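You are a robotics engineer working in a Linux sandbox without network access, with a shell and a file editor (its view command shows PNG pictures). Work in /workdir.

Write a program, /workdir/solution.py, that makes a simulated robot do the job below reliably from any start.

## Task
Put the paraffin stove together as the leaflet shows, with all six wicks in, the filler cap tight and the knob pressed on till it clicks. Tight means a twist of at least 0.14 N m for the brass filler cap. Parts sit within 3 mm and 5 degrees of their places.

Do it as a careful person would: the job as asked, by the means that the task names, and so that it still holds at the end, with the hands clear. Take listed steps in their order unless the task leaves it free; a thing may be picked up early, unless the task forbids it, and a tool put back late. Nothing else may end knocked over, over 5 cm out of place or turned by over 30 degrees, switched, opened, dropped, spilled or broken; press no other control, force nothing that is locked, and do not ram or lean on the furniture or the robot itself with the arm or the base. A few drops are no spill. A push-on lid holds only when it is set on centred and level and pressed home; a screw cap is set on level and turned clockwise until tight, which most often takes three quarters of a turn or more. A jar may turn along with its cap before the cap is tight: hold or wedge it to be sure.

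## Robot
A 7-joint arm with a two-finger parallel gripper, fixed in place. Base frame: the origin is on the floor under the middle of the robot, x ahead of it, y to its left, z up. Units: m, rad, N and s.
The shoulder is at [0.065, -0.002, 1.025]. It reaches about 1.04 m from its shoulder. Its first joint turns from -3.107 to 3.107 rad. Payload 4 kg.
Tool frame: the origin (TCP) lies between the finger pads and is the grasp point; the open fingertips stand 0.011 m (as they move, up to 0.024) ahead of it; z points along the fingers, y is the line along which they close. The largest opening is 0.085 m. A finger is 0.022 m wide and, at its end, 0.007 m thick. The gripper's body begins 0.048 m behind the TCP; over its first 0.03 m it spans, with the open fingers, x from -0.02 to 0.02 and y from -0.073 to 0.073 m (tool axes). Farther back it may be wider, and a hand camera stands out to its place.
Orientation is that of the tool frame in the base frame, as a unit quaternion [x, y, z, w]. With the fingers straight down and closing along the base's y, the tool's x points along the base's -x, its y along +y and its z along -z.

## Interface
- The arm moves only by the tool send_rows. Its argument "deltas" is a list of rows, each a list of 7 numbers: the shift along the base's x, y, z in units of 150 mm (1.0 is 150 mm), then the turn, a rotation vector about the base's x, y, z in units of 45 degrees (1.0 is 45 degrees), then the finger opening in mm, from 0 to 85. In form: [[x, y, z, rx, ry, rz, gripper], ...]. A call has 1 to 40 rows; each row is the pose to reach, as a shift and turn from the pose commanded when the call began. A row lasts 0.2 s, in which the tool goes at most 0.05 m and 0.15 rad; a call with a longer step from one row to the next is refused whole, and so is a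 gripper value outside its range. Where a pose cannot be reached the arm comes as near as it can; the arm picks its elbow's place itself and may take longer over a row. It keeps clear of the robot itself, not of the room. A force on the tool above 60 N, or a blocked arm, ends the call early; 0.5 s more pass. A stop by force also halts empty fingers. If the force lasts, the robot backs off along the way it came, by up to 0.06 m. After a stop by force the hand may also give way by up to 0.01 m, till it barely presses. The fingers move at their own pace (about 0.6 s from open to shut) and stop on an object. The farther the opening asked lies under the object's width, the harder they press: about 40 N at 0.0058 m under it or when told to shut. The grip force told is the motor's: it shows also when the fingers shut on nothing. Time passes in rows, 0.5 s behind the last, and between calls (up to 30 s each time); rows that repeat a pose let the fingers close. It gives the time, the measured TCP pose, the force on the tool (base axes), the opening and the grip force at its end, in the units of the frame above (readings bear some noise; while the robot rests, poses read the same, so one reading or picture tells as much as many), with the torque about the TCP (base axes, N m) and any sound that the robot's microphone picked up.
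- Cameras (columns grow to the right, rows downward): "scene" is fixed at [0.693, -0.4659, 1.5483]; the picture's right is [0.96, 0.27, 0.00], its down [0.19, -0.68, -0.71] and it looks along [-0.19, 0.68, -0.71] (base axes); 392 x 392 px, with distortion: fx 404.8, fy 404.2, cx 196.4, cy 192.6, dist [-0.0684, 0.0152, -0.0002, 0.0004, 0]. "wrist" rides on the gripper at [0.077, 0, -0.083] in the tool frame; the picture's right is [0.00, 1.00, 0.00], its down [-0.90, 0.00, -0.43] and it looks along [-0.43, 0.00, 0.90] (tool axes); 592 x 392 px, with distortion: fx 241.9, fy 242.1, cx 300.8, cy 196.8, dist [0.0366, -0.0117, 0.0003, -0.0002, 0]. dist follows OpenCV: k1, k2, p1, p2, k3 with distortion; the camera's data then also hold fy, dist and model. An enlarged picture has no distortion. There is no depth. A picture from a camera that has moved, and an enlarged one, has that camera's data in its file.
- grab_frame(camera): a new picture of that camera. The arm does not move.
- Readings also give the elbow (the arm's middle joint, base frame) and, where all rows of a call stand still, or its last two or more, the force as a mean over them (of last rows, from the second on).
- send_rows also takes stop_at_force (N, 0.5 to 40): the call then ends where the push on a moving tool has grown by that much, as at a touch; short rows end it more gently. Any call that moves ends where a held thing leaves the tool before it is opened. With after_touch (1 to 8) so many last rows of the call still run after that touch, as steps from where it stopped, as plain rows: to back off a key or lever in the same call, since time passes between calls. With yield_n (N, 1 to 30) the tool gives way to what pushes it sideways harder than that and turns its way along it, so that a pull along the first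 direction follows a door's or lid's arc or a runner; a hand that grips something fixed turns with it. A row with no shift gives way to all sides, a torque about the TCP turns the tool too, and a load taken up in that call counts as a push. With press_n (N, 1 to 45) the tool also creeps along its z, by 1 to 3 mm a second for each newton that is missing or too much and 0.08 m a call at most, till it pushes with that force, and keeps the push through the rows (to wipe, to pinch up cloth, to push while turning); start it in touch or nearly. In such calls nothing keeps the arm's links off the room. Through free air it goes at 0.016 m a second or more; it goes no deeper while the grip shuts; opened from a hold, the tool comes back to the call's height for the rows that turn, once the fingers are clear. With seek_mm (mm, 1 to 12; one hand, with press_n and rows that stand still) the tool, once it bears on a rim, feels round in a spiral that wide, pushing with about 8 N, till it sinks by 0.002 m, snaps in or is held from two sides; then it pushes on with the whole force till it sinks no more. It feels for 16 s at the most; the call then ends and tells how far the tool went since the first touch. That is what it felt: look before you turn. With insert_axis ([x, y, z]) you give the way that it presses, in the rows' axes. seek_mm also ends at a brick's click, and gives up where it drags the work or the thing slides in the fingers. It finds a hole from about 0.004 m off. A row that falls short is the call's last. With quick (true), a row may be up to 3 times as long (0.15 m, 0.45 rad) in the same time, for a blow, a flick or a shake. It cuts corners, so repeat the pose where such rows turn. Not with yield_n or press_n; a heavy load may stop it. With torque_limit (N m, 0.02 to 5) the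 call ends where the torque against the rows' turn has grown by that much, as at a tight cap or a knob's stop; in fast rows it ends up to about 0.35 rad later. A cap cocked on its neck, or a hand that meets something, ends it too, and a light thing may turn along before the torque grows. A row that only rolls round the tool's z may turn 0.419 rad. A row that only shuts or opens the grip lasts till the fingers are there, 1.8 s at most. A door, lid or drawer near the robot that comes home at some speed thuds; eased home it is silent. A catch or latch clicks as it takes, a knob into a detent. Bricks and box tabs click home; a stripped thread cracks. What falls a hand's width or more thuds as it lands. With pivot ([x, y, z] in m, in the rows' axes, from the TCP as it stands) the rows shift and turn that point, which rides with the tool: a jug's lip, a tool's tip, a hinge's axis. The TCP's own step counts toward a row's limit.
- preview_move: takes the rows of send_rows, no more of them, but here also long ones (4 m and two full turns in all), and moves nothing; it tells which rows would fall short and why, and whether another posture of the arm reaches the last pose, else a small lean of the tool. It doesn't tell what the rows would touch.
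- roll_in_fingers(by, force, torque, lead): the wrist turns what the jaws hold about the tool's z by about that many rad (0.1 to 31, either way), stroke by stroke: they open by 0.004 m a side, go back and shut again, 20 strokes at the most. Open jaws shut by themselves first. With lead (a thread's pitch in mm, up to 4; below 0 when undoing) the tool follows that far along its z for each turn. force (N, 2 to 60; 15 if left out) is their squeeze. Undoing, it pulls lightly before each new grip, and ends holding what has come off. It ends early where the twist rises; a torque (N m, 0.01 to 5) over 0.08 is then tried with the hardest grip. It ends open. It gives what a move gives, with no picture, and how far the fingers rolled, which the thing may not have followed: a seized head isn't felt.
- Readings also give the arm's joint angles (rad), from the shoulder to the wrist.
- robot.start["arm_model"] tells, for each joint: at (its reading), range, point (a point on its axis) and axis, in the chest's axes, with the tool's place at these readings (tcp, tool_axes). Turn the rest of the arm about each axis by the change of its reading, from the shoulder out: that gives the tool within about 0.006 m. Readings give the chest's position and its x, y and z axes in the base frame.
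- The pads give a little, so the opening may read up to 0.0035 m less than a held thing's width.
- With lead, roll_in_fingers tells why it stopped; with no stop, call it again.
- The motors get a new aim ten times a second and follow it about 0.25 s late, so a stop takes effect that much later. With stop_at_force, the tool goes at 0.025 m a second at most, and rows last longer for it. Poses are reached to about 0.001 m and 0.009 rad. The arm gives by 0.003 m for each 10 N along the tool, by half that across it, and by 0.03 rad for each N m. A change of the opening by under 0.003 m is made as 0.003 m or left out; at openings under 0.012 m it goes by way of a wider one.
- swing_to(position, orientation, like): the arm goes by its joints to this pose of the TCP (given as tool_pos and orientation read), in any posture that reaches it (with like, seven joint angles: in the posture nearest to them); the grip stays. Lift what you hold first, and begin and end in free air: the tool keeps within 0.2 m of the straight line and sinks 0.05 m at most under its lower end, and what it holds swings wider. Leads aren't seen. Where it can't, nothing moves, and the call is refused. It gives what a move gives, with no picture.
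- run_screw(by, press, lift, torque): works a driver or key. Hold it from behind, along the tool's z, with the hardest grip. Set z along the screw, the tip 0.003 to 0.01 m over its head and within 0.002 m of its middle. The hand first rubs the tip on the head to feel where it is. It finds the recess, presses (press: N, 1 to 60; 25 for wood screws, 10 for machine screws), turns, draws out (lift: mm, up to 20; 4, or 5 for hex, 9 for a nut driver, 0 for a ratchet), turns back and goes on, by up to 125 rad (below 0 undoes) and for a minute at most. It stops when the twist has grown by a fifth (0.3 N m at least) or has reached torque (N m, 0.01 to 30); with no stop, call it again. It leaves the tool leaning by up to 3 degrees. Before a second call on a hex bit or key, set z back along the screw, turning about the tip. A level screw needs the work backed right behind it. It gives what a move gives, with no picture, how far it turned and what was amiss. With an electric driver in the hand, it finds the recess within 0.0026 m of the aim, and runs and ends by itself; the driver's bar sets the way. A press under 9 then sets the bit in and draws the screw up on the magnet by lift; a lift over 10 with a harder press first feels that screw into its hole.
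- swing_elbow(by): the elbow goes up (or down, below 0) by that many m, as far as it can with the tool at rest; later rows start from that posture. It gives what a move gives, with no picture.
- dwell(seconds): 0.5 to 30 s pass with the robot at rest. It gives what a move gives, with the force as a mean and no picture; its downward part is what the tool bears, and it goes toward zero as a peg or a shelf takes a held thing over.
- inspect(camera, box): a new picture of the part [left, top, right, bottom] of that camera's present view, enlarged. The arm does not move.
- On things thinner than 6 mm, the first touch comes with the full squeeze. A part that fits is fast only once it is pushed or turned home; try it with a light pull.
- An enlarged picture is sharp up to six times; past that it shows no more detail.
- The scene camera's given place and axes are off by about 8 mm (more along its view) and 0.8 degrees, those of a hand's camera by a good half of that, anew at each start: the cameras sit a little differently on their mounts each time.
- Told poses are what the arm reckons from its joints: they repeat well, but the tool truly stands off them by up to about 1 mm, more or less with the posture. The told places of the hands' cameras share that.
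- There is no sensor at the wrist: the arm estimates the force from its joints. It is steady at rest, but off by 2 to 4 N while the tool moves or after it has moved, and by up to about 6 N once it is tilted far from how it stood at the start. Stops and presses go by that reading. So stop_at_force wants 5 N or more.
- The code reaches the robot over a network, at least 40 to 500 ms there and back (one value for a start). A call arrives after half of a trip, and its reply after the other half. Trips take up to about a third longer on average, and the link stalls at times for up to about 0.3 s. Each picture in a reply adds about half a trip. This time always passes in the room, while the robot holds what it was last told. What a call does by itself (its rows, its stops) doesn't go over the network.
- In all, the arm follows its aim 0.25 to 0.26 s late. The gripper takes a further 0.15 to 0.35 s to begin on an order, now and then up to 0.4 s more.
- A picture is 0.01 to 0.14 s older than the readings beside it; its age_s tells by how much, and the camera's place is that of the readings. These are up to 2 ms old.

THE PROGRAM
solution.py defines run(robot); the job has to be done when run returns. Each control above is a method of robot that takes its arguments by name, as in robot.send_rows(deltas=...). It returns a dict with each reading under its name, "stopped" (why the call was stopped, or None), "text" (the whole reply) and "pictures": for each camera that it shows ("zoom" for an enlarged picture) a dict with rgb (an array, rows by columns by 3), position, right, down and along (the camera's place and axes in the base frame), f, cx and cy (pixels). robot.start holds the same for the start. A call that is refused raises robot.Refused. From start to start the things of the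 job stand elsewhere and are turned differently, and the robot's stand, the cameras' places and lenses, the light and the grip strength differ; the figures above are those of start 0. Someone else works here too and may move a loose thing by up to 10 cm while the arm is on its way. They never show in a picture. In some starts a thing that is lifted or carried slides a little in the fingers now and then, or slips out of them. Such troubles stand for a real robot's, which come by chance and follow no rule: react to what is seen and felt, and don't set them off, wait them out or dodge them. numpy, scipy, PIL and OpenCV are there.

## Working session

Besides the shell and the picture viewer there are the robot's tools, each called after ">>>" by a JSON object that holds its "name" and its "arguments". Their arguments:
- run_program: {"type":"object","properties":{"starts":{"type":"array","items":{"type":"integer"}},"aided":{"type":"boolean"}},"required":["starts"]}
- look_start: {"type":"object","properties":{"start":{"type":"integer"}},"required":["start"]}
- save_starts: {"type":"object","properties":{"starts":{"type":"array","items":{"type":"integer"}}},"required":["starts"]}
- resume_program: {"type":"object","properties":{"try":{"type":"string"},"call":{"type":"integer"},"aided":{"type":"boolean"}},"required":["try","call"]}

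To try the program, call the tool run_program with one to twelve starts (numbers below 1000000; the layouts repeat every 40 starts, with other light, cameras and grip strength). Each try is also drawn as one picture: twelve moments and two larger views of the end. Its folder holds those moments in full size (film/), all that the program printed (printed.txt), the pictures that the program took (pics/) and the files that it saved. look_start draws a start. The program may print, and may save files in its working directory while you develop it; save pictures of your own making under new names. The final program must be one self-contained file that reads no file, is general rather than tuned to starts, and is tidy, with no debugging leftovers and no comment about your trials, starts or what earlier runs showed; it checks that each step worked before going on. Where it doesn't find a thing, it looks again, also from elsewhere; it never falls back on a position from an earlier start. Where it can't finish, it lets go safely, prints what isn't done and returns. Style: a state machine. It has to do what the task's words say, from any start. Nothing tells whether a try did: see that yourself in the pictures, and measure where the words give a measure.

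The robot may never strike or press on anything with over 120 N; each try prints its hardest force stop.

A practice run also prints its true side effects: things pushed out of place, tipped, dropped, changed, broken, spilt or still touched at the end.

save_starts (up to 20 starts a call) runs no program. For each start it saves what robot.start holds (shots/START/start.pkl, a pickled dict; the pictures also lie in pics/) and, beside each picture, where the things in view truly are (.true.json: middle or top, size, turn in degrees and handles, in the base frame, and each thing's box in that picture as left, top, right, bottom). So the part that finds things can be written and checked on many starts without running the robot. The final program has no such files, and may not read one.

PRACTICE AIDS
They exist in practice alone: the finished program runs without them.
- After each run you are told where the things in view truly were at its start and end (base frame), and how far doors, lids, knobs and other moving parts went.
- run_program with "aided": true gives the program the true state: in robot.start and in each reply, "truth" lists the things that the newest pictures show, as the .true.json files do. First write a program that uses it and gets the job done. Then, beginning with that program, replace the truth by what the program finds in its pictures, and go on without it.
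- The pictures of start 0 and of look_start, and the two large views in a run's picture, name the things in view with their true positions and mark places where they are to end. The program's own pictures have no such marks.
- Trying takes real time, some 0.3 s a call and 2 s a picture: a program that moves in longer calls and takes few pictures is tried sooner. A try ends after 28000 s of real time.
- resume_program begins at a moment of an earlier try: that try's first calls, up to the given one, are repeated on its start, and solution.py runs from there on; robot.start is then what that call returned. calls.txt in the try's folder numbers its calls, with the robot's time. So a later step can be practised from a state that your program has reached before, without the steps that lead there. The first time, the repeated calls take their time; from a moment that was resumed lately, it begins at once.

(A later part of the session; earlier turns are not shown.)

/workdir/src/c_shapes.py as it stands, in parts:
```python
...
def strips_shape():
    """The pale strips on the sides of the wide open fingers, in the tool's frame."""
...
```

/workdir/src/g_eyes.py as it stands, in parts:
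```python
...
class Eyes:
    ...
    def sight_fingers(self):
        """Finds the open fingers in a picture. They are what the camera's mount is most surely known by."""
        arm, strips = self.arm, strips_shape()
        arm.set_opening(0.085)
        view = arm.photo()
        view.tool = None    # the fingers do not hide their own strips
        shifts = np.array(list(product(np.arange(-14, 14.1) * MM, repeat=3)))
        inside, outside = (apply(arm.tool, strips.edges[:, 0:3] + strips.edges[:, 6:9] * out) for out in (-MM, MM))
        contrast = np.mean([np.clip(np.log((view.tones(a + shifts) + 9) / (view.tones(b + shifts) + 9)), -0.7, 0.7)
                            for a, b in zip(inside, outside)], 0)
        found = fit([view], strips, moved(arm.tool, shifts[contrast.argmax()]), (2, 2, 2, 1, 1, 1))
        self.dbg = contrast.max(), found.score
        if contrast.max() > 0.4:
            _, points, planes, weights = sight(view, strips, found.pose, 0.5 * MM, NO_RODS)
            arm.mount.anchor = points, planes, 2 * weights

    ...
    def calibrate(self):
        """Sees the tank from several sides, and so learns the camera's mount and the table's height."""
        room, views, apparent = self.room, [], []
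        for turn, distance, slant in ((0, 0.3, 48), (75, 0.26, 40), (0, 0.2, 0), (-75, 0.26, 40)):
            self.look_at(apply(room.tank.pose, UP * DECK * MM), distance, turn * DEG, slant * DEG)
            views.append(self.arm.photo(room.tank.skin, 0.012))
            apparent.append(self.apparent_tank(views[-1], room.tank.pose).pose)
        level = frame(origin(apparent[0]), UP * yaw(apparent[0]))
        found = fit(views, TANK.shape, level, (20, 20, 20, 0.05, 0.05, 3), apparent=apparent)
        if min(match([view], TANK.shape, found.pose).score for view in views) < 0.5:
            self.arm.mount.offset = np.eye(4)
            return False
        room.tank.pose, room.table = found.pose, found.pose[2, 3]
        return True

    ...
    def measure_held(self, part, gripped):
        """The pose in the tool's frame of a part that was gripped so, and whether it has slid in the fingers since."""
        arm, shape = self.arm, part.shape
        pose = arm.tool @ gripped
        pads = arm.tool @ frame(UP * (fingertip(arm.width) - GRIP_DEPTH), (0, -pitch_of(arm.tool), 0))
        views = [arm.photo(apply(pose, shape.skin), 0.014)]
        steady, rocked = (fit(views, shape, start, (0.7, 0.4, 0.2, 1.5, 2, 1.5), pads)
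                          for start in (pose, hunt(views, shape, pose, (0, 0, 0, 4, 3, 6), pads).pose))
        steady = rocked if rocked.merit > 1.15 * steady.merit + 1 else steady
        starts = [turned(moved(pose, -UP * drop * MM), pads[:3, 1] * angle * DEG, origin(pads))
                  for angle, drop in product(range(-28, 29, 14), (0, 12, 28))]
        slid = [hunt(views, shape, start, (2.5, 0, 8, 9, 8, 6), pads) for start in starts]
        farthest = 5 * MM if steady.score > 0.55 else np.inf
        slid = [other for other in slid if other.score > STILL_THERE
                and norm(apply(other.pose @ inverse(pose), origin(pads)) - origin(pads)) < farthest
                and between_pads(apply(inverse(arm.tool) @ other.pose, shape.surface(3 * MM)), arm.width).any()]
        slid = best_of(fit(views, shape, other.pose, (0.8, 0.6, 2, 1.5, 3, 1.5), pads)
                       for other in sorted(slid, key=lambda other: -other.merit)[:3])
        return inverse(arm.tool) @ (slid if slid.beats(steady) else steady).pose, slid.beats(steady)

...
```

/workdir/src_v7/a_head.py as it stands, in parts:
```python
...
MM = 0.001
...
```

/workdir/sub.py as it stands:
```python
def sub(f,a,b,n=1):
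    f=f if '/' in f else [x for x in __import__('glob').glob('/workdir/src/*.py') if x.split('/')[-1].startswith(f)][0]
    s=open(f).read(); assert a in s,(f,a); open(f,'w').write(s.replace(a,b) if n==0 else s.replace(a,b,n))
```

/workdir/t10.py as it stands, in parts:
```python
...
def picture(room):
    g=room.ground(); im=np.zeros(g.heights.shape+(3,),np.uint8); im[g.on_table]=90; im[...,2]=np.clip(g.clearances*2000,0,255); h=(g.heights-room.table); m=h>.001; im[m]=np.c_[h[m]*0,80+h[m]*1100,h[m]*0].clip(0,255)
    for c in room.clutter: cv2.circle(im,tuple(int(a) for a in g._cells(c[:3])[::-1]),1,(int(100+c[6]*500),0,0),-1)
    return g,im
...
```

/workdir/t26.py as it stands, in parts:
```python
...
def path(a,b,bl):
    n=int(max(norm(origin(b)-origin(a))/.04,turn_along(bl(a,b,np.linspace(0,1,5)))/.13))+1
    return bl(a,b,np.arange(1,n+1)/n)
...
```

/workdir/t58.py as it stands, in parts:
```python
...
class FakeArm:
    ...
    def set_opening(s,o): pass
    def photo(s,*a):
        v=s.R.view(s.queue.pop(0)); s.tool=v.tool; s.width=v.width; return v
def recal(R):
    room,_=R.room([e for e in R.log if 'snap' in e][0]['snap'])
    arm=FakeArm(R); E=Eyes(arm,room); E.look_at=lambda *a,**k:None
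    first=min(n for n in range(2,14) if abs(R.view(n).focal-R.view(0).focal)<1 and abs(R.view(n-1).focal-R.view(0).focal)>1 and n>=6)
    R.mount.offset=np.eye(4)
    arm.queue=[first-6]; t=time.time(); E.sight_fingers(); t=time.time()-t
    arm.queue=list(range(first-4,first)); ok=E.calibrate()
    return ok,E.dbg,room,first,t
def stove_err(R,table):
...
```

```bash
cd /workdir && python - <<'EOF'
import sys; sys.path.insert(0,'/workdir')
from sub import sub
sub('g_','''        farthest = 5 * MM if steady.score > 0.55 else np.inf
''','')
sub('g_','''        steady = rocked if rocked.merit''','''        farthest = 4.5 * MM if max(steady.score, rocked.score) > 0.55 else np.inf
        steady = rocked if rocked.merit''')
sub('g_','''        self.dbg = contrast.max(), found.score
''','')
sub('g_','''        """Finds the open fingers in a picture. They are what the camera's mount is most surely known by."""
        arm, strips = self.arm, strips_shape()
        arm.set_opening(0.085)
        view = arm.photo()
        view.tool = None    # the fingers do not hide their own strips
''','''        """Finds the open fingers in a picture, so that the camera's mount is known well close to the hand too."""
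        arm, strips = self.arm, strips_shape()
        arm.set_opening(0.085)
        view = arm.photo()
        view.tool = None    # the fingers do not hide their own strips
''')
sub('g_','''        """Sees the tank from several sides, and so learns the camera's mount and the table's height."""
        room, views, apparent = self.room, [], []
''','''        """Sees the tank from several sides, and so learns the camera's mount and the table's height."""
        room, views, apparent = self.room, [], []
        self.sight_fingers()
''')
sub('g_','''            self.arm.mount.offset = np.eye(4)
            return False''','''            self.arm.mount.offset, self.arm.mount.anchor = np.eye(4), None
            return False''')
sub('t58.py'.join(['/workdir/','']),"arm.queue=[first-6]; t=time.time(); E.sight_fingers(); t=time.time()-t\n    arm.queue=list(range(first-4,first)); ok=E.calibrate()\n    return ok,E.dbg,room,first,t",
"new=abs(R.view(first-5).focal-R.view(0).focal)<1\n    arm.queue=[first-5 if new else first-6]+list(range(first-4,first)); ok=E.calibrate()\n    return ok,(0,0),room,first,0")
EOF
sed -n '/def sight_fingers/,/# ---- the tank/p' src/g_eyes.py; sed -n '/^def fit/,/^def scan/p' src/d_view.py; ./mk.sh exp/hooks.py; cat src/f_room.py | head -5; python t61.py 028_start96 | tail -3
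```

```text
    def sight_fingers(self):
        """Finds the open fingers in a picture, so that the camera's mount is known well close to the hand too."""
        arm, strips = self.arm, strips_shape()
        arm.set_opening(0.085)
        view = arm.photo()
        view.tool = None    # the fingers do not hide their own strips
        shifts = np.array(list(product(np.arange(-14, 14.1) * MM, repeat=3)))
        inside, outside = (apply(arm.tool, strips.edges[:, 0:3] + strips.edges[:, 6:9] * out) for out in (-MM, MM))
        contrast = np.mean([np.clip(np.log((view.tones(a + shifts) + 9) / (view.tones(b + shifts) + 9)), -0.7, 0.7)
                            for a, b in zip(inside, outside)], 0)
        found = fit([view], strips, moved(arm.tool, shifts[contrast.argmax()]), (2, 2, 2, 1, 1, 1))
        if contrast.max() > 0.4:
            _, points, planes, weights = sight(view, strips, found.pose, 0.5 * MM, NO_RODS)
            arm.mount.anchor = points, planes, 2 * weights

    # ---- the tank
def fit(views, shape, pose, play, pivot=None, blockers=NO_RODS, reaches=(1.5, 1, 0.6, 0.5), apparent=None):
    """Moves a shape till its edges lie on those in the pictures.

    play tells how far the pose may be off: three shifts (mm) and three turns (degrees) in the frame pivot.
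    reaches tell how far (mm) edges are looked for in each round. Given the pose at which the shape appears in each
    single view, the camera's mount is fitted too.
    """
    pivot = pose if pivot is None else pivot
    mount = views[0].mount
    play = np.r_[play, (4, 4, 8, 0.6, 0.6, 0.6) if apparent else np.zeros(6)] * np.tile(PLAY_UNITS, 2)
    change = np.r_[np.zeros(6), origin(mount.offset), rotvec_of(mount.offset)]
    fitted = pose
    for number, reach in enumerate(np.multiply(reaches, MM)):
        apart = apparent and number == 0
        sights = [sight(view, shape, apparent[k] if apart else fitted, reach, blockers) for k, view in enumerate(views)]
        for softness in (30, 10, 3, 1, 1, 1) if apart else (1, 1, 1, 1):
            matrix, vector = np.eye(12), -change / np.maximum(play, 1e-9) * (play > 0)
            for view, points, planes, weights in sights:
                to_camera = inverse(view.camera)
                local = apply(to_camera @ fitted, points)
                errors = (local * planes).sum(1)
                pivot_planes = planes @ (to_camera @ pivot)[:3, :3]
                levers = apply(inverse(pivot) @ fitted, points) - change[:3]
                slopes = play * np.c_[pivot_planes, np.cross(levers, pivot_planes), -planes, -np.cross(local, planes)]
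                weighted = slopes.T * (weights / (1 + (3 * errors / reach / softness) ** 2))
                matrix, vector = matrix + weighted @ slopes, vector - weighted @ errors
                if apparent and mount.anchor:
                    points, planes, weights = mount.anchor
                    local = apply(to_camera @ view.tool, points)
                    slopes = play * np.c_[np.zeros((len(points), 6)), -planes, -np.cross(local, planes)]
                    weighted = slopes.T * weights
                    matrix, vector = matrix + weighted @ slopes, vector - weighted @ (local * planes).sum(1)
            change += play * np.linalg.solve(matrix, vector)
            fitted = pivot @ frame(change[0:3], change[3:6]) @ inverse(pivot) @ pose
            if apparent:
                mount.offset = frame(change[6:9], change[9:12])
    return match(views, shape, fitted, blockers=blockers)


def scan(views, shape, stances, cells, step, count, ground=None, blockers=NO_RODS):


# ---------------------------------------------------------------- the room

class Thing:
57 0 median err 0.63 rms 0.76
```

```bash
cd /workdir && cat src/f_room.py
```

```text
# ---------------------------------------------------------------- the room

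class Thing:
    """Something on the table. Its pose is None while it is not known where it is."""

    def __init__(self, kind):
        self.kind, self.shape = kind, kind.shape
        self.pose = None
        self.last_seen = None   # where its middle was when it got lost
        self.base = None        # the tank or rack that it stands in
        self.step = None        # the step on whose seat it sits

    @property
    def rods(self):
        return place_rods(self.pose, self.shape.rods)

    @property
    def skin(self):
        return apply(self.pose, self.shape.skin)

    @property
    def middle(self):
        return apply(self.pose, self.shape.middle)

    def lose(self):
        if self.pose is not None:
            self.last_seen = self.middle
        self.pose = self.base = self.step = None


class Ground:
    """Maps of the table with these things on it: how high they rise, and how far it is from bare table's border."""

    STEP = 2.5 * MM

    def __init__(self, room, things):
        self.table, self.corner = room.table, room.map_points[0, :2]
        free = cv2.resize(room.free.astype(np.uint8), None, fx=MAP_STEP / self.STEP, fy=MAP_STEP / self.STEP)
        self.heights = np.full(free.shape, room.table, np.float32)
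        for thing in things:
            points = apply(thing.pose, thing.shape.surface(0.8 * self.STEP))
            np.maximum.at(self.heights, self._cells(points), points[:, 2])
        bare = (free > 0) & ~ndimage.binary_fill_holes(self.heights > room.table + MM)
        self.clearances = ndimage.distance_transform_edt(bare) * self.STEP
        self.on_table = free > 0

    def _cells(self, points):
        cells = np.clip((points[..., :2] - self.corner) / self.STEP + 0.5, 0, len(self.heights) - 1).astype(int)
        return cells[..., 0], cells[..., 1]

    def lifts(self, points, shifts=NO_SHIFT, heights=None):
        """For each level shift of these points: how far they have to rise to rest on the ground."""
        heights, strides = self.heights if heights is None else heights, (len(self.heights), 1)
        cells, steps = np.transpose(self._cells(points)), np.round(shifts[:, :2] / self.STEP).astype(int)
        under = heights.take((cells @ strides)[:, None] + steps @ strides, mode="clip")
        return (under - points[:, 2:].astype(np.float32)).max(0, initial=-np.inf)

    @cached_property
    def props(self):
        """How high the ground rises at or just beside each place."""
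        return cv2.dilate(self.heights, np.ones((5, 5)))

    def rests(self, underside, pose, shape, shifts, step):
        """Those of the level shifts of a shape at which it has support at both ends, each with the lift onto it."""
        middle = apply(pose, shape.middle)
        shifts = shifts[self.on_table[self._cells(middle + shifts)]]
        lifts = self.lifts(underside, shifts)
        ahead = (underside - middle) @ compass(bearing(axis(pose))) > 0
        for half in (underside[ahead], underside[~ahead]):
            held_up = self.lifts(half, shifts, self.props) > lifts - 2.5 * step
            shifts, lifts = shifts[held_up], lifts[held_up]
        return shifts + np.outer(lifts, UP)

    def clearance(self, points):
        return self.clearances[self._cells(points)]

    def hazard(self, points):
        """How bad it would be if something fell at these places: least on bare table, most beside the table."""
        return np.exp(-self.clearance(points) / 0.03) + 4 * ~self.on_table[self._cells(points)]


MAP_STEP = 0.01


class Room:
    """What is known of the table and the things on it."""

    def __init__(self):
        self.table = 0.74       # the usual height, till it is measured
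        self.tank, self.rack = Thing(TANK), Thing(RACK)
        self.parts = [Thing(step.kind) for step in STEPS]
        self.clutter = NO_RODS  # a fence round all that is not part of the job
        self.map_points = self.free = None

    def known(self, without=()):
        return [t for t in (self.tank, self.rack, *self.parts) if t.pose is not None and t not in without]

    def rods(self, without=()):
        return np.vstack([NO_RODS, *(thing.rods for thing in self.known(without))])

    def obstacles(self, without=()):
        return np.vstack([self.rods(without), self.clutter])

    def ground(self, without=()):
        return Ground(self, self.known(without))

    def relocate(self, thing, pose):
        """Gives a thing a new pose and takes along what stands in it."""
        for part in self.parts:
            if part.base is thing:
                part.pose = pose @ inverse(thing.pose) @ part.pose
        thing.pose = pose

    def seated(self, kind=None):
        return [part for part in self.parts if part.step is not None and kind in (None, part.kind)]

    def loose(self, kind=None):
        return [part for part in self.parts if part.step is None and kind in (None, part.kind)]

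    def open_steps(self, kind=None):
        taken = [part.step for part in self.seated()]
        return [step for step in STEPS if kind in (None, step.kind) and not any(step is other for other in taken)]

    def stove(self):
        """The shape of the tank with all that sits on it, less what lies in the dark at the foot of the chimney."""
        shape = Shape()
        for thing in (self.tank, *self.seated()):
            shape.include(thing.shape, inverse(self.tank.pose) @ thing.pose)
        if self.seated(CHIMNEY):
            shape.edges, shape.paints = (marks[(norm(marks[:, :2]) > 57.5 * MM) | (marks[:, 2] > 130 * MM)]
                                         for marks in (shape.edges, shape.paints))
        return shape

    def seat(self, step):
        """Where the step's part belongs. The pan support goes where the ring truly lies."""
        seat = self.tank.pose @ frame(step.seat * MM)
        for ring in self.seated(RING) if step.kind is PAN else ():
            seat[:2, 3] = ring.pose[:2, 3]
        return seat

    def is_on_seat(self, pose, step):
        seat, symmetry = self.seat(step), step.kind.symmetry
        off = origin(pose) - origin(seat)
        off[2] -= np.clip(off[2], -step.sink * MM, 0)
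        return (norm(off) < 2.6 * MM and tilt_of(pose) < 4 * DEG
                and (not symmetry or abs(wrap(yaw(pose) - yaw(seat), symmetry)) < 4 * DEG))

    def empty_holes(self):
        """The poses of things that would stand in the rack's empty holes."""
        holes = [] if self.rack.pose is None else rack_holes(self.rack.pose)
        return [hole for hole in holes if all(flat_distance(origin(hole), origin(part.pose)) > 0.015
                                              for part in self.parts if part.base is self.rack)]

    def nests_for(self, kind):
        """The poses of a part of this kind on each free seat and in each empty hole."""
        seats = [moved(self.seat(step), -UP * sunk * MM) for step in self.open_steps(kind) for sunk in {0, step.sink}]
        return seats + (self.empty_holes() if kind in (WICK, LEG) else [])

    def has_space_for(self, thing, pose, slack=2.5 * MM):
        """Whether a thing at this pose would keep out of the table and of all other things."""
        rods = self.rods(without=[thing, *(part for part in self.parts if part.base is thing)])
        points = apply(pose, thing.shape.surface(thing.shape.extent / 6))
        depths = np.minimum(rod_distances(points, rods).min(1), points[:, 2] - self.table)
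        return np.percentile(depths, 10) > -slack

    def map_clutter(self, views):
        """Fences off whatever else stands on the table, as high as the pictures allow it to be."""
        levels = np.arange(0, 0.31, 0.02)
        points = grid(0.7, MAP_STEP) + at_height(origin(self.tank.pose), self.table)
        square = (round(len(points) ** 0.5),) * 2
        rods = self.rods()
        columns = columns_over(rods)
        spans = norm(points[:, None, :2] - columns[:, :2])
        gaps = (spans - columns[:, 2]).min(1)
        seeds = points[(gaps > 0.012) & (gaps < 0.024)]
        empty, seen = np.zeros((len(levels), len(points)), bool), np.zeros(len(points), bool)
        for view in views:
            visible = seeds[view.unhidden(seeds, rods)]
            bare = view.region_of(visible[view.looks("grey", visible)])
            red, _, blue = cv2.split(view.smooth)
            low = cv2.erode((red > 1.75 * blue + 5).astype(np.uint8), np.ones((3, 3))) > 0
            for k, level in enumerate(levels):
                pixels = view.project(points + UP * level)
                inside = np.nonzero(view.holds(pixels))[0]
                inside = inside[view.unhidden(points[inside] + UP * level, NO_RODS if k else rods)]
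                across, down = pixels[inside].astype(int).T
                empty[k, inside] |= bare[down, across] | (low[down, across] & (k > 0))
                seen[inside] |= k == 0
        shadows = (spans - 1.25 * columns[:, 2]).min(1) < 0.022
        free = (empty[0] | shadows).reshape(square)
        taken = ndimage.binary_opening(seen.reshape(square) & ~free, np.ones((3, 3)))
        fence = np.nonzero((taken & ndimage.binary_dilation(free, iterations=3)).ravel())[0]
        toward_robot = points[fence] + np.linspace(0.03, 0.3, 28)[:, None, None] * unit(SHOULDER - points[fence])
        cells = np.clip((toward_robot - points[0])[..., :2] / MAP_STEP, 0, square[0] - 1).round().astype(int)
        fence = fence[empty[0].reshape(square)[cells[..., 0], cells[..., 1]].any(0)]
        heights = np.where(empty.any(0), levels[empty.argmax(0)], levels[-1])
        self.clutter = np.array([[*points[k], *UP, heights[k], 0, MAP_STEP / 2] for k in fence]).reshape(-1, 9)
        bare = ndimage.binary_opening(empty[0].reshape(square), np.ones((2, 2))) | (gaps < 0).reshape(square)
        outline = cv2.convexHull(cv2.findNonZero(bare.astype(np.uint8)))
        within = cv2.fillConvexPoly(np.zeros(square, np.uint8), outline, 1) > 0
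        self.map_points, self.free = points, ndimage.binary_closing(free, np.ones((3, 3))) & within


def rack_holes(pose):
    return [pose @ frame(hole * MM) for hole in RACK_HOLES]


# ---------------------------------------------------------------- ways through the room

def crowding(balls, rods, table):
    """A cost that grows as these balls come near the rods or the table, and steeply once they would touch."""
    rods = rods[norm(rods[:, :2] - balls[0, :2]) < 0.27 + rods[:, 8] + rods[:, 6] * norm(rods[:, 3:5])]
    radii = balls[:, 3] / MM
    to_rods = rod_distances(balls[:, :3], rods).min(1, initial=1) / MM - radii
    to_table = np.where(radii > 6, (balls[:, 2] - table) / MM - radii, np.inf)
    nearness = np.maximum(1 - np.minimum(to_rods, to_table) / (7 + 0.6 * radii), 0).max()
    return 3 * nearness ** 2 + np.clip(max((np.maximum(radii / 4, 1) - to_rods).max(), 1 - to_table.min()), 0, 30)


def lift_needed(balls, columns, floor, margin):
    """How far these balls have to rise to be over the floor, and to pass over the columns with this margin."""
    columns = columns[norm(columns[:, :2] - balls[0, :2]) < 0.35 + columns[:, 2]]
    aside = norm(balls[:, None, :2] - columns[:, :2]) - columns[:, 2]
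    room = (balls[:, 3:] + margin) ** 2 - np.maximum(aside, 0) ** 2
    rise = columns[:, 3] + np.sqrt(np.maximum(room, 0)) - balls[:, 2:3]
    return max((floor + balls[:, 3] - balls[:, 2]).max(), rise[room > 0].max(initial=-np.inf))


def arch_over(heights, spacing):
    """Heights, at least those given, that rise once and sink once and are nowhere very steep."""
    apart = abs(np.subtract.outer(*[np.arange(len(heights))] * 2))
    raised = (heights - 1.5 * spacing * np.maximum(apart - 1, 0)).max(1)
    return np.minimum(np.maximum.accumulate(raised), np.maximum.accumulate(raised[::-1])[::-1])


def route(start, goal, balls, columns, table, spacing, ground=None):
    """Tool poses that lead from above the start, over everything, to above the goal.

    Given the ground, the way keeps the last ball, which stands for the load, over bare table where it can.
    """
    travel = (origin(goal) - origin(start))[:2]
    length = max(norm(travel), 0.2 * turn_along(blend(start, goal, np.linspace(0, 1, 5))))
    shares = np.linspace(0, 1, int(length / spacing) + 2)
    straight = blend(start, goal, shares)
    aside = compass(bearing(travel) + np.pi / 2) * min(0.3 * norm(travel), 0.1)
    lowest = balls[place_balls(start, balls)[:, 2].argmin(), :3]
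    choices = []
    for early, late in sorted(product(range(-2, 3), repeat=2), key=norm):
        bows = 3 * shares * (1 - shares) * (early * (1 - shares) + late * shares)
        poses = [moved(pose, aside * bow) for pose, bow in zip(straight, bows)]
        heights = np.array([pose[2, 3] + lift_needed(place_balls(pose, balls), columns, table + 0.035, 0.012)
                            for pose in poses])
        heights[[0, -1]] = np.maximum(heights[[0, -1]], (start[2, 3], goal[2, 3]))
        poses = [within_reach(moved(pose, UP * (z - pose[2, 3])), lowest)
                 for pose, z in zip(poses, arch_over(heights, spacing))]
        path = np.array([apply(pose, balls[-1, :3]) for pose in (start, *poses, goal)])
        hazard = ground.hazard(path[1:]) * (0.5 + 10 * (path[1:, 2] - table)) if ground else 0
        cost = (norm(np.diff(path, axis=0)) * (0.5 + hazard)).sum()
        out_of_reach = sum(np.isinf(strain(pose)) for pose in poses[1:])
        choices.append((cost + out_of_reach, poses))
        if not ground and not out_of_reach and heights.max() < table + 0.38:
            break
    return min(choices, key=lambda choice: choice[0])[1]


def viewpoint(point, distance, heading, arm, room, slant=16 * DEG):
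    """A tool pose from which the wrist camera looks down on a point, clear of the fingers, with about this heading."""
    sight_line = apply(frame(rotvec=(0, -12 * DEG, 0)), UP)
    rods, balls, choices = room.obstacles(), hand_balls(arm.opening), []
    for turn, pitch, extra in product(np.arange(-90, 91, 15) * DEG, np.arange(0, 51, 8) * DEG, (0, 0.06, 0.12)):
        tool = hand_down((0, 0, 0), heading + turn, pitch)
        tool = moved(tool, point - apply(tool, origin(arm.camera_in_tool) + sight_line * (distance + extra)))
        choices.append((strain(tool) + 1.5 * abs(turn) + 3 * abs(pitch - slant) + 12 * extra, tool))
    cost, tool = cheapest(choices, lambda pose: 3 * crowding(place_balls(pose, balls + (0, 0, 0, 0.02)), rods, 0))
    if np.isinf(cost):
        raise Trouble("there is no place to look from")
    return tool


def cheapest(choices, surcharge, bound=np.inf):
    """Of these pairs of a cost and a choice, the one that is cheapest with its surcharge, if it is under the bound."""
    best = (bound, None)
    for cost, choice in sorted(choices, key=lambda pair: pair[0]):
        if cost >= best[0]:
            break
        best = min(best, (cost + surcharge(choice), choice), key=lambda pair: pair[0])
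    return best


# ---------------------------------------------------------------- how to grip a part, and where to take it

OPEN_BY, RELEASE_BY = 14 * MM, 9 * MM   # how much wider than a part the jaws are on the way to it, and on leaving it
STEEPEST = 56 * DEG                     # between the fingers and the vertical

# held: the part's pose in the tool's frame once the jaws are shut. Grips of one family hold the part alike.
Grip = namedtuple("Grip", "tool held width opening family")
Setting = namedtuple("Setting", "tool on_seat")


def turns_by(period):
    return np.arange(0, 2 * np.pi - 1e-6, period or 15 * DEG)


def resting(shape, rotvec):
    """The shape, turned, with its middle over the origin and its lowest point level with it."""
    pose = frame(rotvec=rotvec) @ frame(-shape.middle)
    return moved(pose, -UP * apply(pose, shape.skin)[:, 2].min())


def finger_corners(width, spare):
    """Points at the fingertips, in the tool's frame, while the jaws close on this width from so much wider."""
    return np.array([(x, side * (width / 2 + gap), fingertip(width)) for x in (-0.011, 0, 0.011) for side in (-1, 1)
                     for gap in (2 * MM, spare / 2, spare / 2 + 6 * MM)])


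class Planner:
    """Finds how to take a part to its seat or, failing that, to a place from where it can be taken there."""

    def __init__(self, room, part, step, failed, detours):
        self.room, self.part, self.kind, self.failed, self.detours = room, part, part.kind, failed, detours
        self.rods, self.ground = room.obstacles(without=[part]), room.ground(without=[part])
        lifts = range(0, step.drop + 1, 7) if step else []
        self.seats = [(0.05 * lift, moved(room.seat(step), UP * lift * MM)) for lift in lifts]

    def crowding(self, tool, opening):
        """How crowded the hand is at a pose and on the way by which it comes there."""
        balls = hand_balls(opening)
        balls = place_balls(tool, np.vstack([balls, balls[::2] - (0, 0, 0.03, 0)]))
        return crowding(balls, self.rods, self.room.table)

    def awkwardness(self, tool):
        """What a pose costs the arm, and more if one like it has gone wrong."""
        alike = [other for other in self.failed
                 if norm(origin(other) - origin(tool)) < 0.04 and turn_along([tool, other]) < 0.5]
        return strain(tool) + min(strain(drawn_back(tool, 0.04)), 3) + 2 * len(alike)

    def hands_on(self, pose, hold, leans):
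        """For each way to take a hold from above: its lean and turn, the tool's pose, and the part's in the tool."""
        if not self.kind.symmetry and tilt_of(pose) > 3 * DEG:
            pose = pose @ spin(bearing(pose[2]))
        contact = np.multiply(hold.contact, MM)
        slew = turned(np.eye(4), np.multiply(hold.slew, DEG), contact)
        for lean in leans:
            if hold.leans[0] <= abs(lean) <= hold.leans[1]:
                own = frame(contact, (hold.roll * DEG, 0, 0)) @ hand_down((0, 0, 0), 0, lean * DEG)
                own = own @ frame(UP * (GRIP_DEPTH - fingertip(hold.width * MM)))
                for turn in turns_by(self.kind.grip_turn):
                    tool = pose @ spin(turn) @ slew @ own
                    if -tool[2, 2] > np.cos(STEEPEST):
                        yield lean, turn, tool, inverse(spin(turn) @ own)

    def grips(self, pose, leans=range(-175, 181, 5), spares=(OPEN_BY, OPEN_BY / 2)):
        """Ways to grip the part at a pose, each with what it costs in itself."""
        kind = self.kind
        for (number, hold), spare in product(enumerate(kind.holds), spares):
            width = hold.width * MM
            corners = finger_corners(width, spare)
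            for lean, turn, tool, held in self.hands_on(pose, hold, leans):
                lift = max(self.ground.lifts(apply(tool, corners))[0] + np.clip(width / 8, MM, 2.5 * MM), 0)
                if lift < (6 + 6.5 * np.sin(tilt_of(tool))) * MM:
                    cost = hold.cost + 3 * (spare < OPEN_BY) + 0.02 * abs(lean - kind.lean / DEG)
                    cost += 0.1 * lift / MM + 3 * abs(tool[2, 1]) * (lift > 0)
                    family = (lean, number, turn if kind.symmetry else 0, round(lift / 0.004))
                    grip = Grip(moved(tool, UP * lift), moved(held, -tool[2, :3] * lift), width, width + spare, family)
                    yield cost + self.awkwardness(grip.tool), grip

    def free_spots(self, count):
        """Places on bare table near the part and in easy reach, each with a cost."""
        points = self.room.map_points
        costs = (40 * np.maximum(self.kind.shape.extent + 0.06 - self.ground.clearance(points), 0)
                 + norm((points - self.part.middle)[:, :2])
                 + 15 * np.maximum(abs(norm((points - SHOULDER)[:, :2]) - 0.54) - 0.08, 0))
        for _ in range(count):
            spot = points[costs.argmin()]
            yield costs.min(), spot
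            costs[norm(points - spot) < 0.07] = np.inf

    @cached_property
    def resting_places(self):
        """Poses on bare table, each with a cost that includes that of a grip which takes the part on from there."""
        shape, best = self.kind.shape, []
        for tilt in self.kind.tilts[self.kind is LEG:]:
            places, quarters = [], round(tilt / 90)
            for (cost, spot), turn in product(self.free_spots(14), turns_by(30 * DEG) if quarters == 1 else [0.0]):
                pose = moved(resting(shape, compass(turn) * tilt * DEG), spot)
                if self.ground.clearance(apply(pose, shape.skin)).min() > 0.012:
                    grips = list(self.grips(pose, ([0, 15], [45, 55], [135])[quarters], [OPEN_BY]))
                    cost += cheapest(grips, lambda grip: 1.5 * self.crowding(grip.tool, grip.opening), 12)[0]
                    places.append((cost + (4, 7, 22)[quarters] + 3 * self.detours, pose))
            best += sorted(places, key=lambda place: place[0])[:30 if quarters == 1 else 3]
        return best

    def setting_among(self, goals, held, width, on_seat, bound):
        best, corners = (bound, None), finger_corners(width, RELEASE_BY)
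        for cost, pose in sorted(goals, key=lambda goal: goal[0]):
            if cost < best[0]:
                choices = []
                for tool in [pose @ spin(turn) @ inverse(held) for turn in turns_by(self.kind.symmetry)]:
                    if -tool[2, 2] > np.cos(STEEPEST):
                        fall = max(self.room.table - 1.5 * MM - apply(tool, corners)[:, 2].min(), 0)
                        tool, backward = moved(tool, UP * fall), on_seat * max(-pitch_of(tool) / DEG - 5, 0)
                        choices.append((cost + self.awkwardness(tool) + fall / MM + 0.15 * backward,
                                        Setting(tool, on_seat)))
                found = cheapest(choices, lambda setting: self.crowding(setting.tool, width + RELEASE_BY), best[0])
                best = found if found[1] else best
        return best

    def best_setting(self, held, width, bound=np.inf, aside=False):
        """The cost of setting down a part that is held so, and how to do it; on bare table if it is to go aside."""
        direct = self.setting_among([] if aside else self.seats, held, width, True, bound)
        detour = self.setting_among(self.resting_places if direct[0] > 4 else [], held, width, False, direct[0])
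        return detour if detour[1] else direct

    def best_grip(self):
        """The cost of the best grip with what follows from it, and the grip."""
        settings = {}

        def surcharge(grip):
            cost = self.crowding(grip.tool, grip.opening)
            if cost < 10 and grip.family not in settings:
                settings[grip.family] = self.best_setting(grip.held, grip.width, 40)[0]
            return 1.5 * cost + settings[grip.family] if cost < 10 else np.inf

        poses = [self.part.pose] + [self.kind.shape.flipped(self.part.pose)] * self.kind.reversible
        return cheapest([choice for pose in poses for choice in self.grips(pose)], surcharge, 40)

    def shoves(self):
        """Pairs of tool poses between which the shut fingers push the part toward more room, each with a cost."""
        points, corners = apply(self.part.pose, self.kind.shape.surface(4 * MM)), finger_corners(0, 0)
        rods = self.rods[rod_distances(self.part.middle, self.rods) < self.kind.shape.extent + 0.08]

        def gaps(shift):
            return rod_distances(points + shift, rods).min(1, initial=0.03)

        for ahead, length in product(circle(24), (0.015, 0.035)):
            if min(gaps(ahead * length * share).min() for share in (0.3, 0.6, 1)) < min(gaps(0).min(), 0) - 2 * MM:
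                continue
            gain = gaps(ahead * length).mean() - gaps(0).mean()
            cost = self.ground.hazard(self.part.middle + ahead * (length + 0.02)) - 400 * gain
            struck = points[abs((points - self.part.middle) @ np.cross(UP, ahead)) < 7 * MM]
            rear = self.part.middle + ahead * ((struck - self.part.middle) @ ahead).min()
            for heading, lean in product(turns_by(90 * DEG) + bearing(ahead), grid(15 * DEG, 15 * DEG)):
                tool = frame(rear, lean) @ hand_down((0, 0, 0), heading) @ frame(-UP * fingertip(0))
                tips = apply(tool, corners)
                back = ahead * ((rear - tips) @ ahead).min()
                shifts = np.linspace(back - ahead * 5 * MM, back + ahead * length, 8)
                lift = max(self.ground.lifts(tips, shifts).max(), points[:, 2].min() - tips[:, 2].min()) + 2 * MM
                if rear[2] + lift < struck[:, 2].max() - 3 * MM:
                    tools = [moved(tool, shift + UP * lift) for shift in shifts[[0, -1]]]
                    yield cost + 3 * norm(lean) + self.awkwardness(tools[0]), tools

    def best_shove(self):
        def surcharge(tools):
            cost = max(self.crowding(tool, 0) for tool in blend(*tools, np.linspace(0, 1, 5)))
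            return cost if cost < 7 else np.inf

        return cheapest(self.shoves(), surcharge, 12)[1]
```

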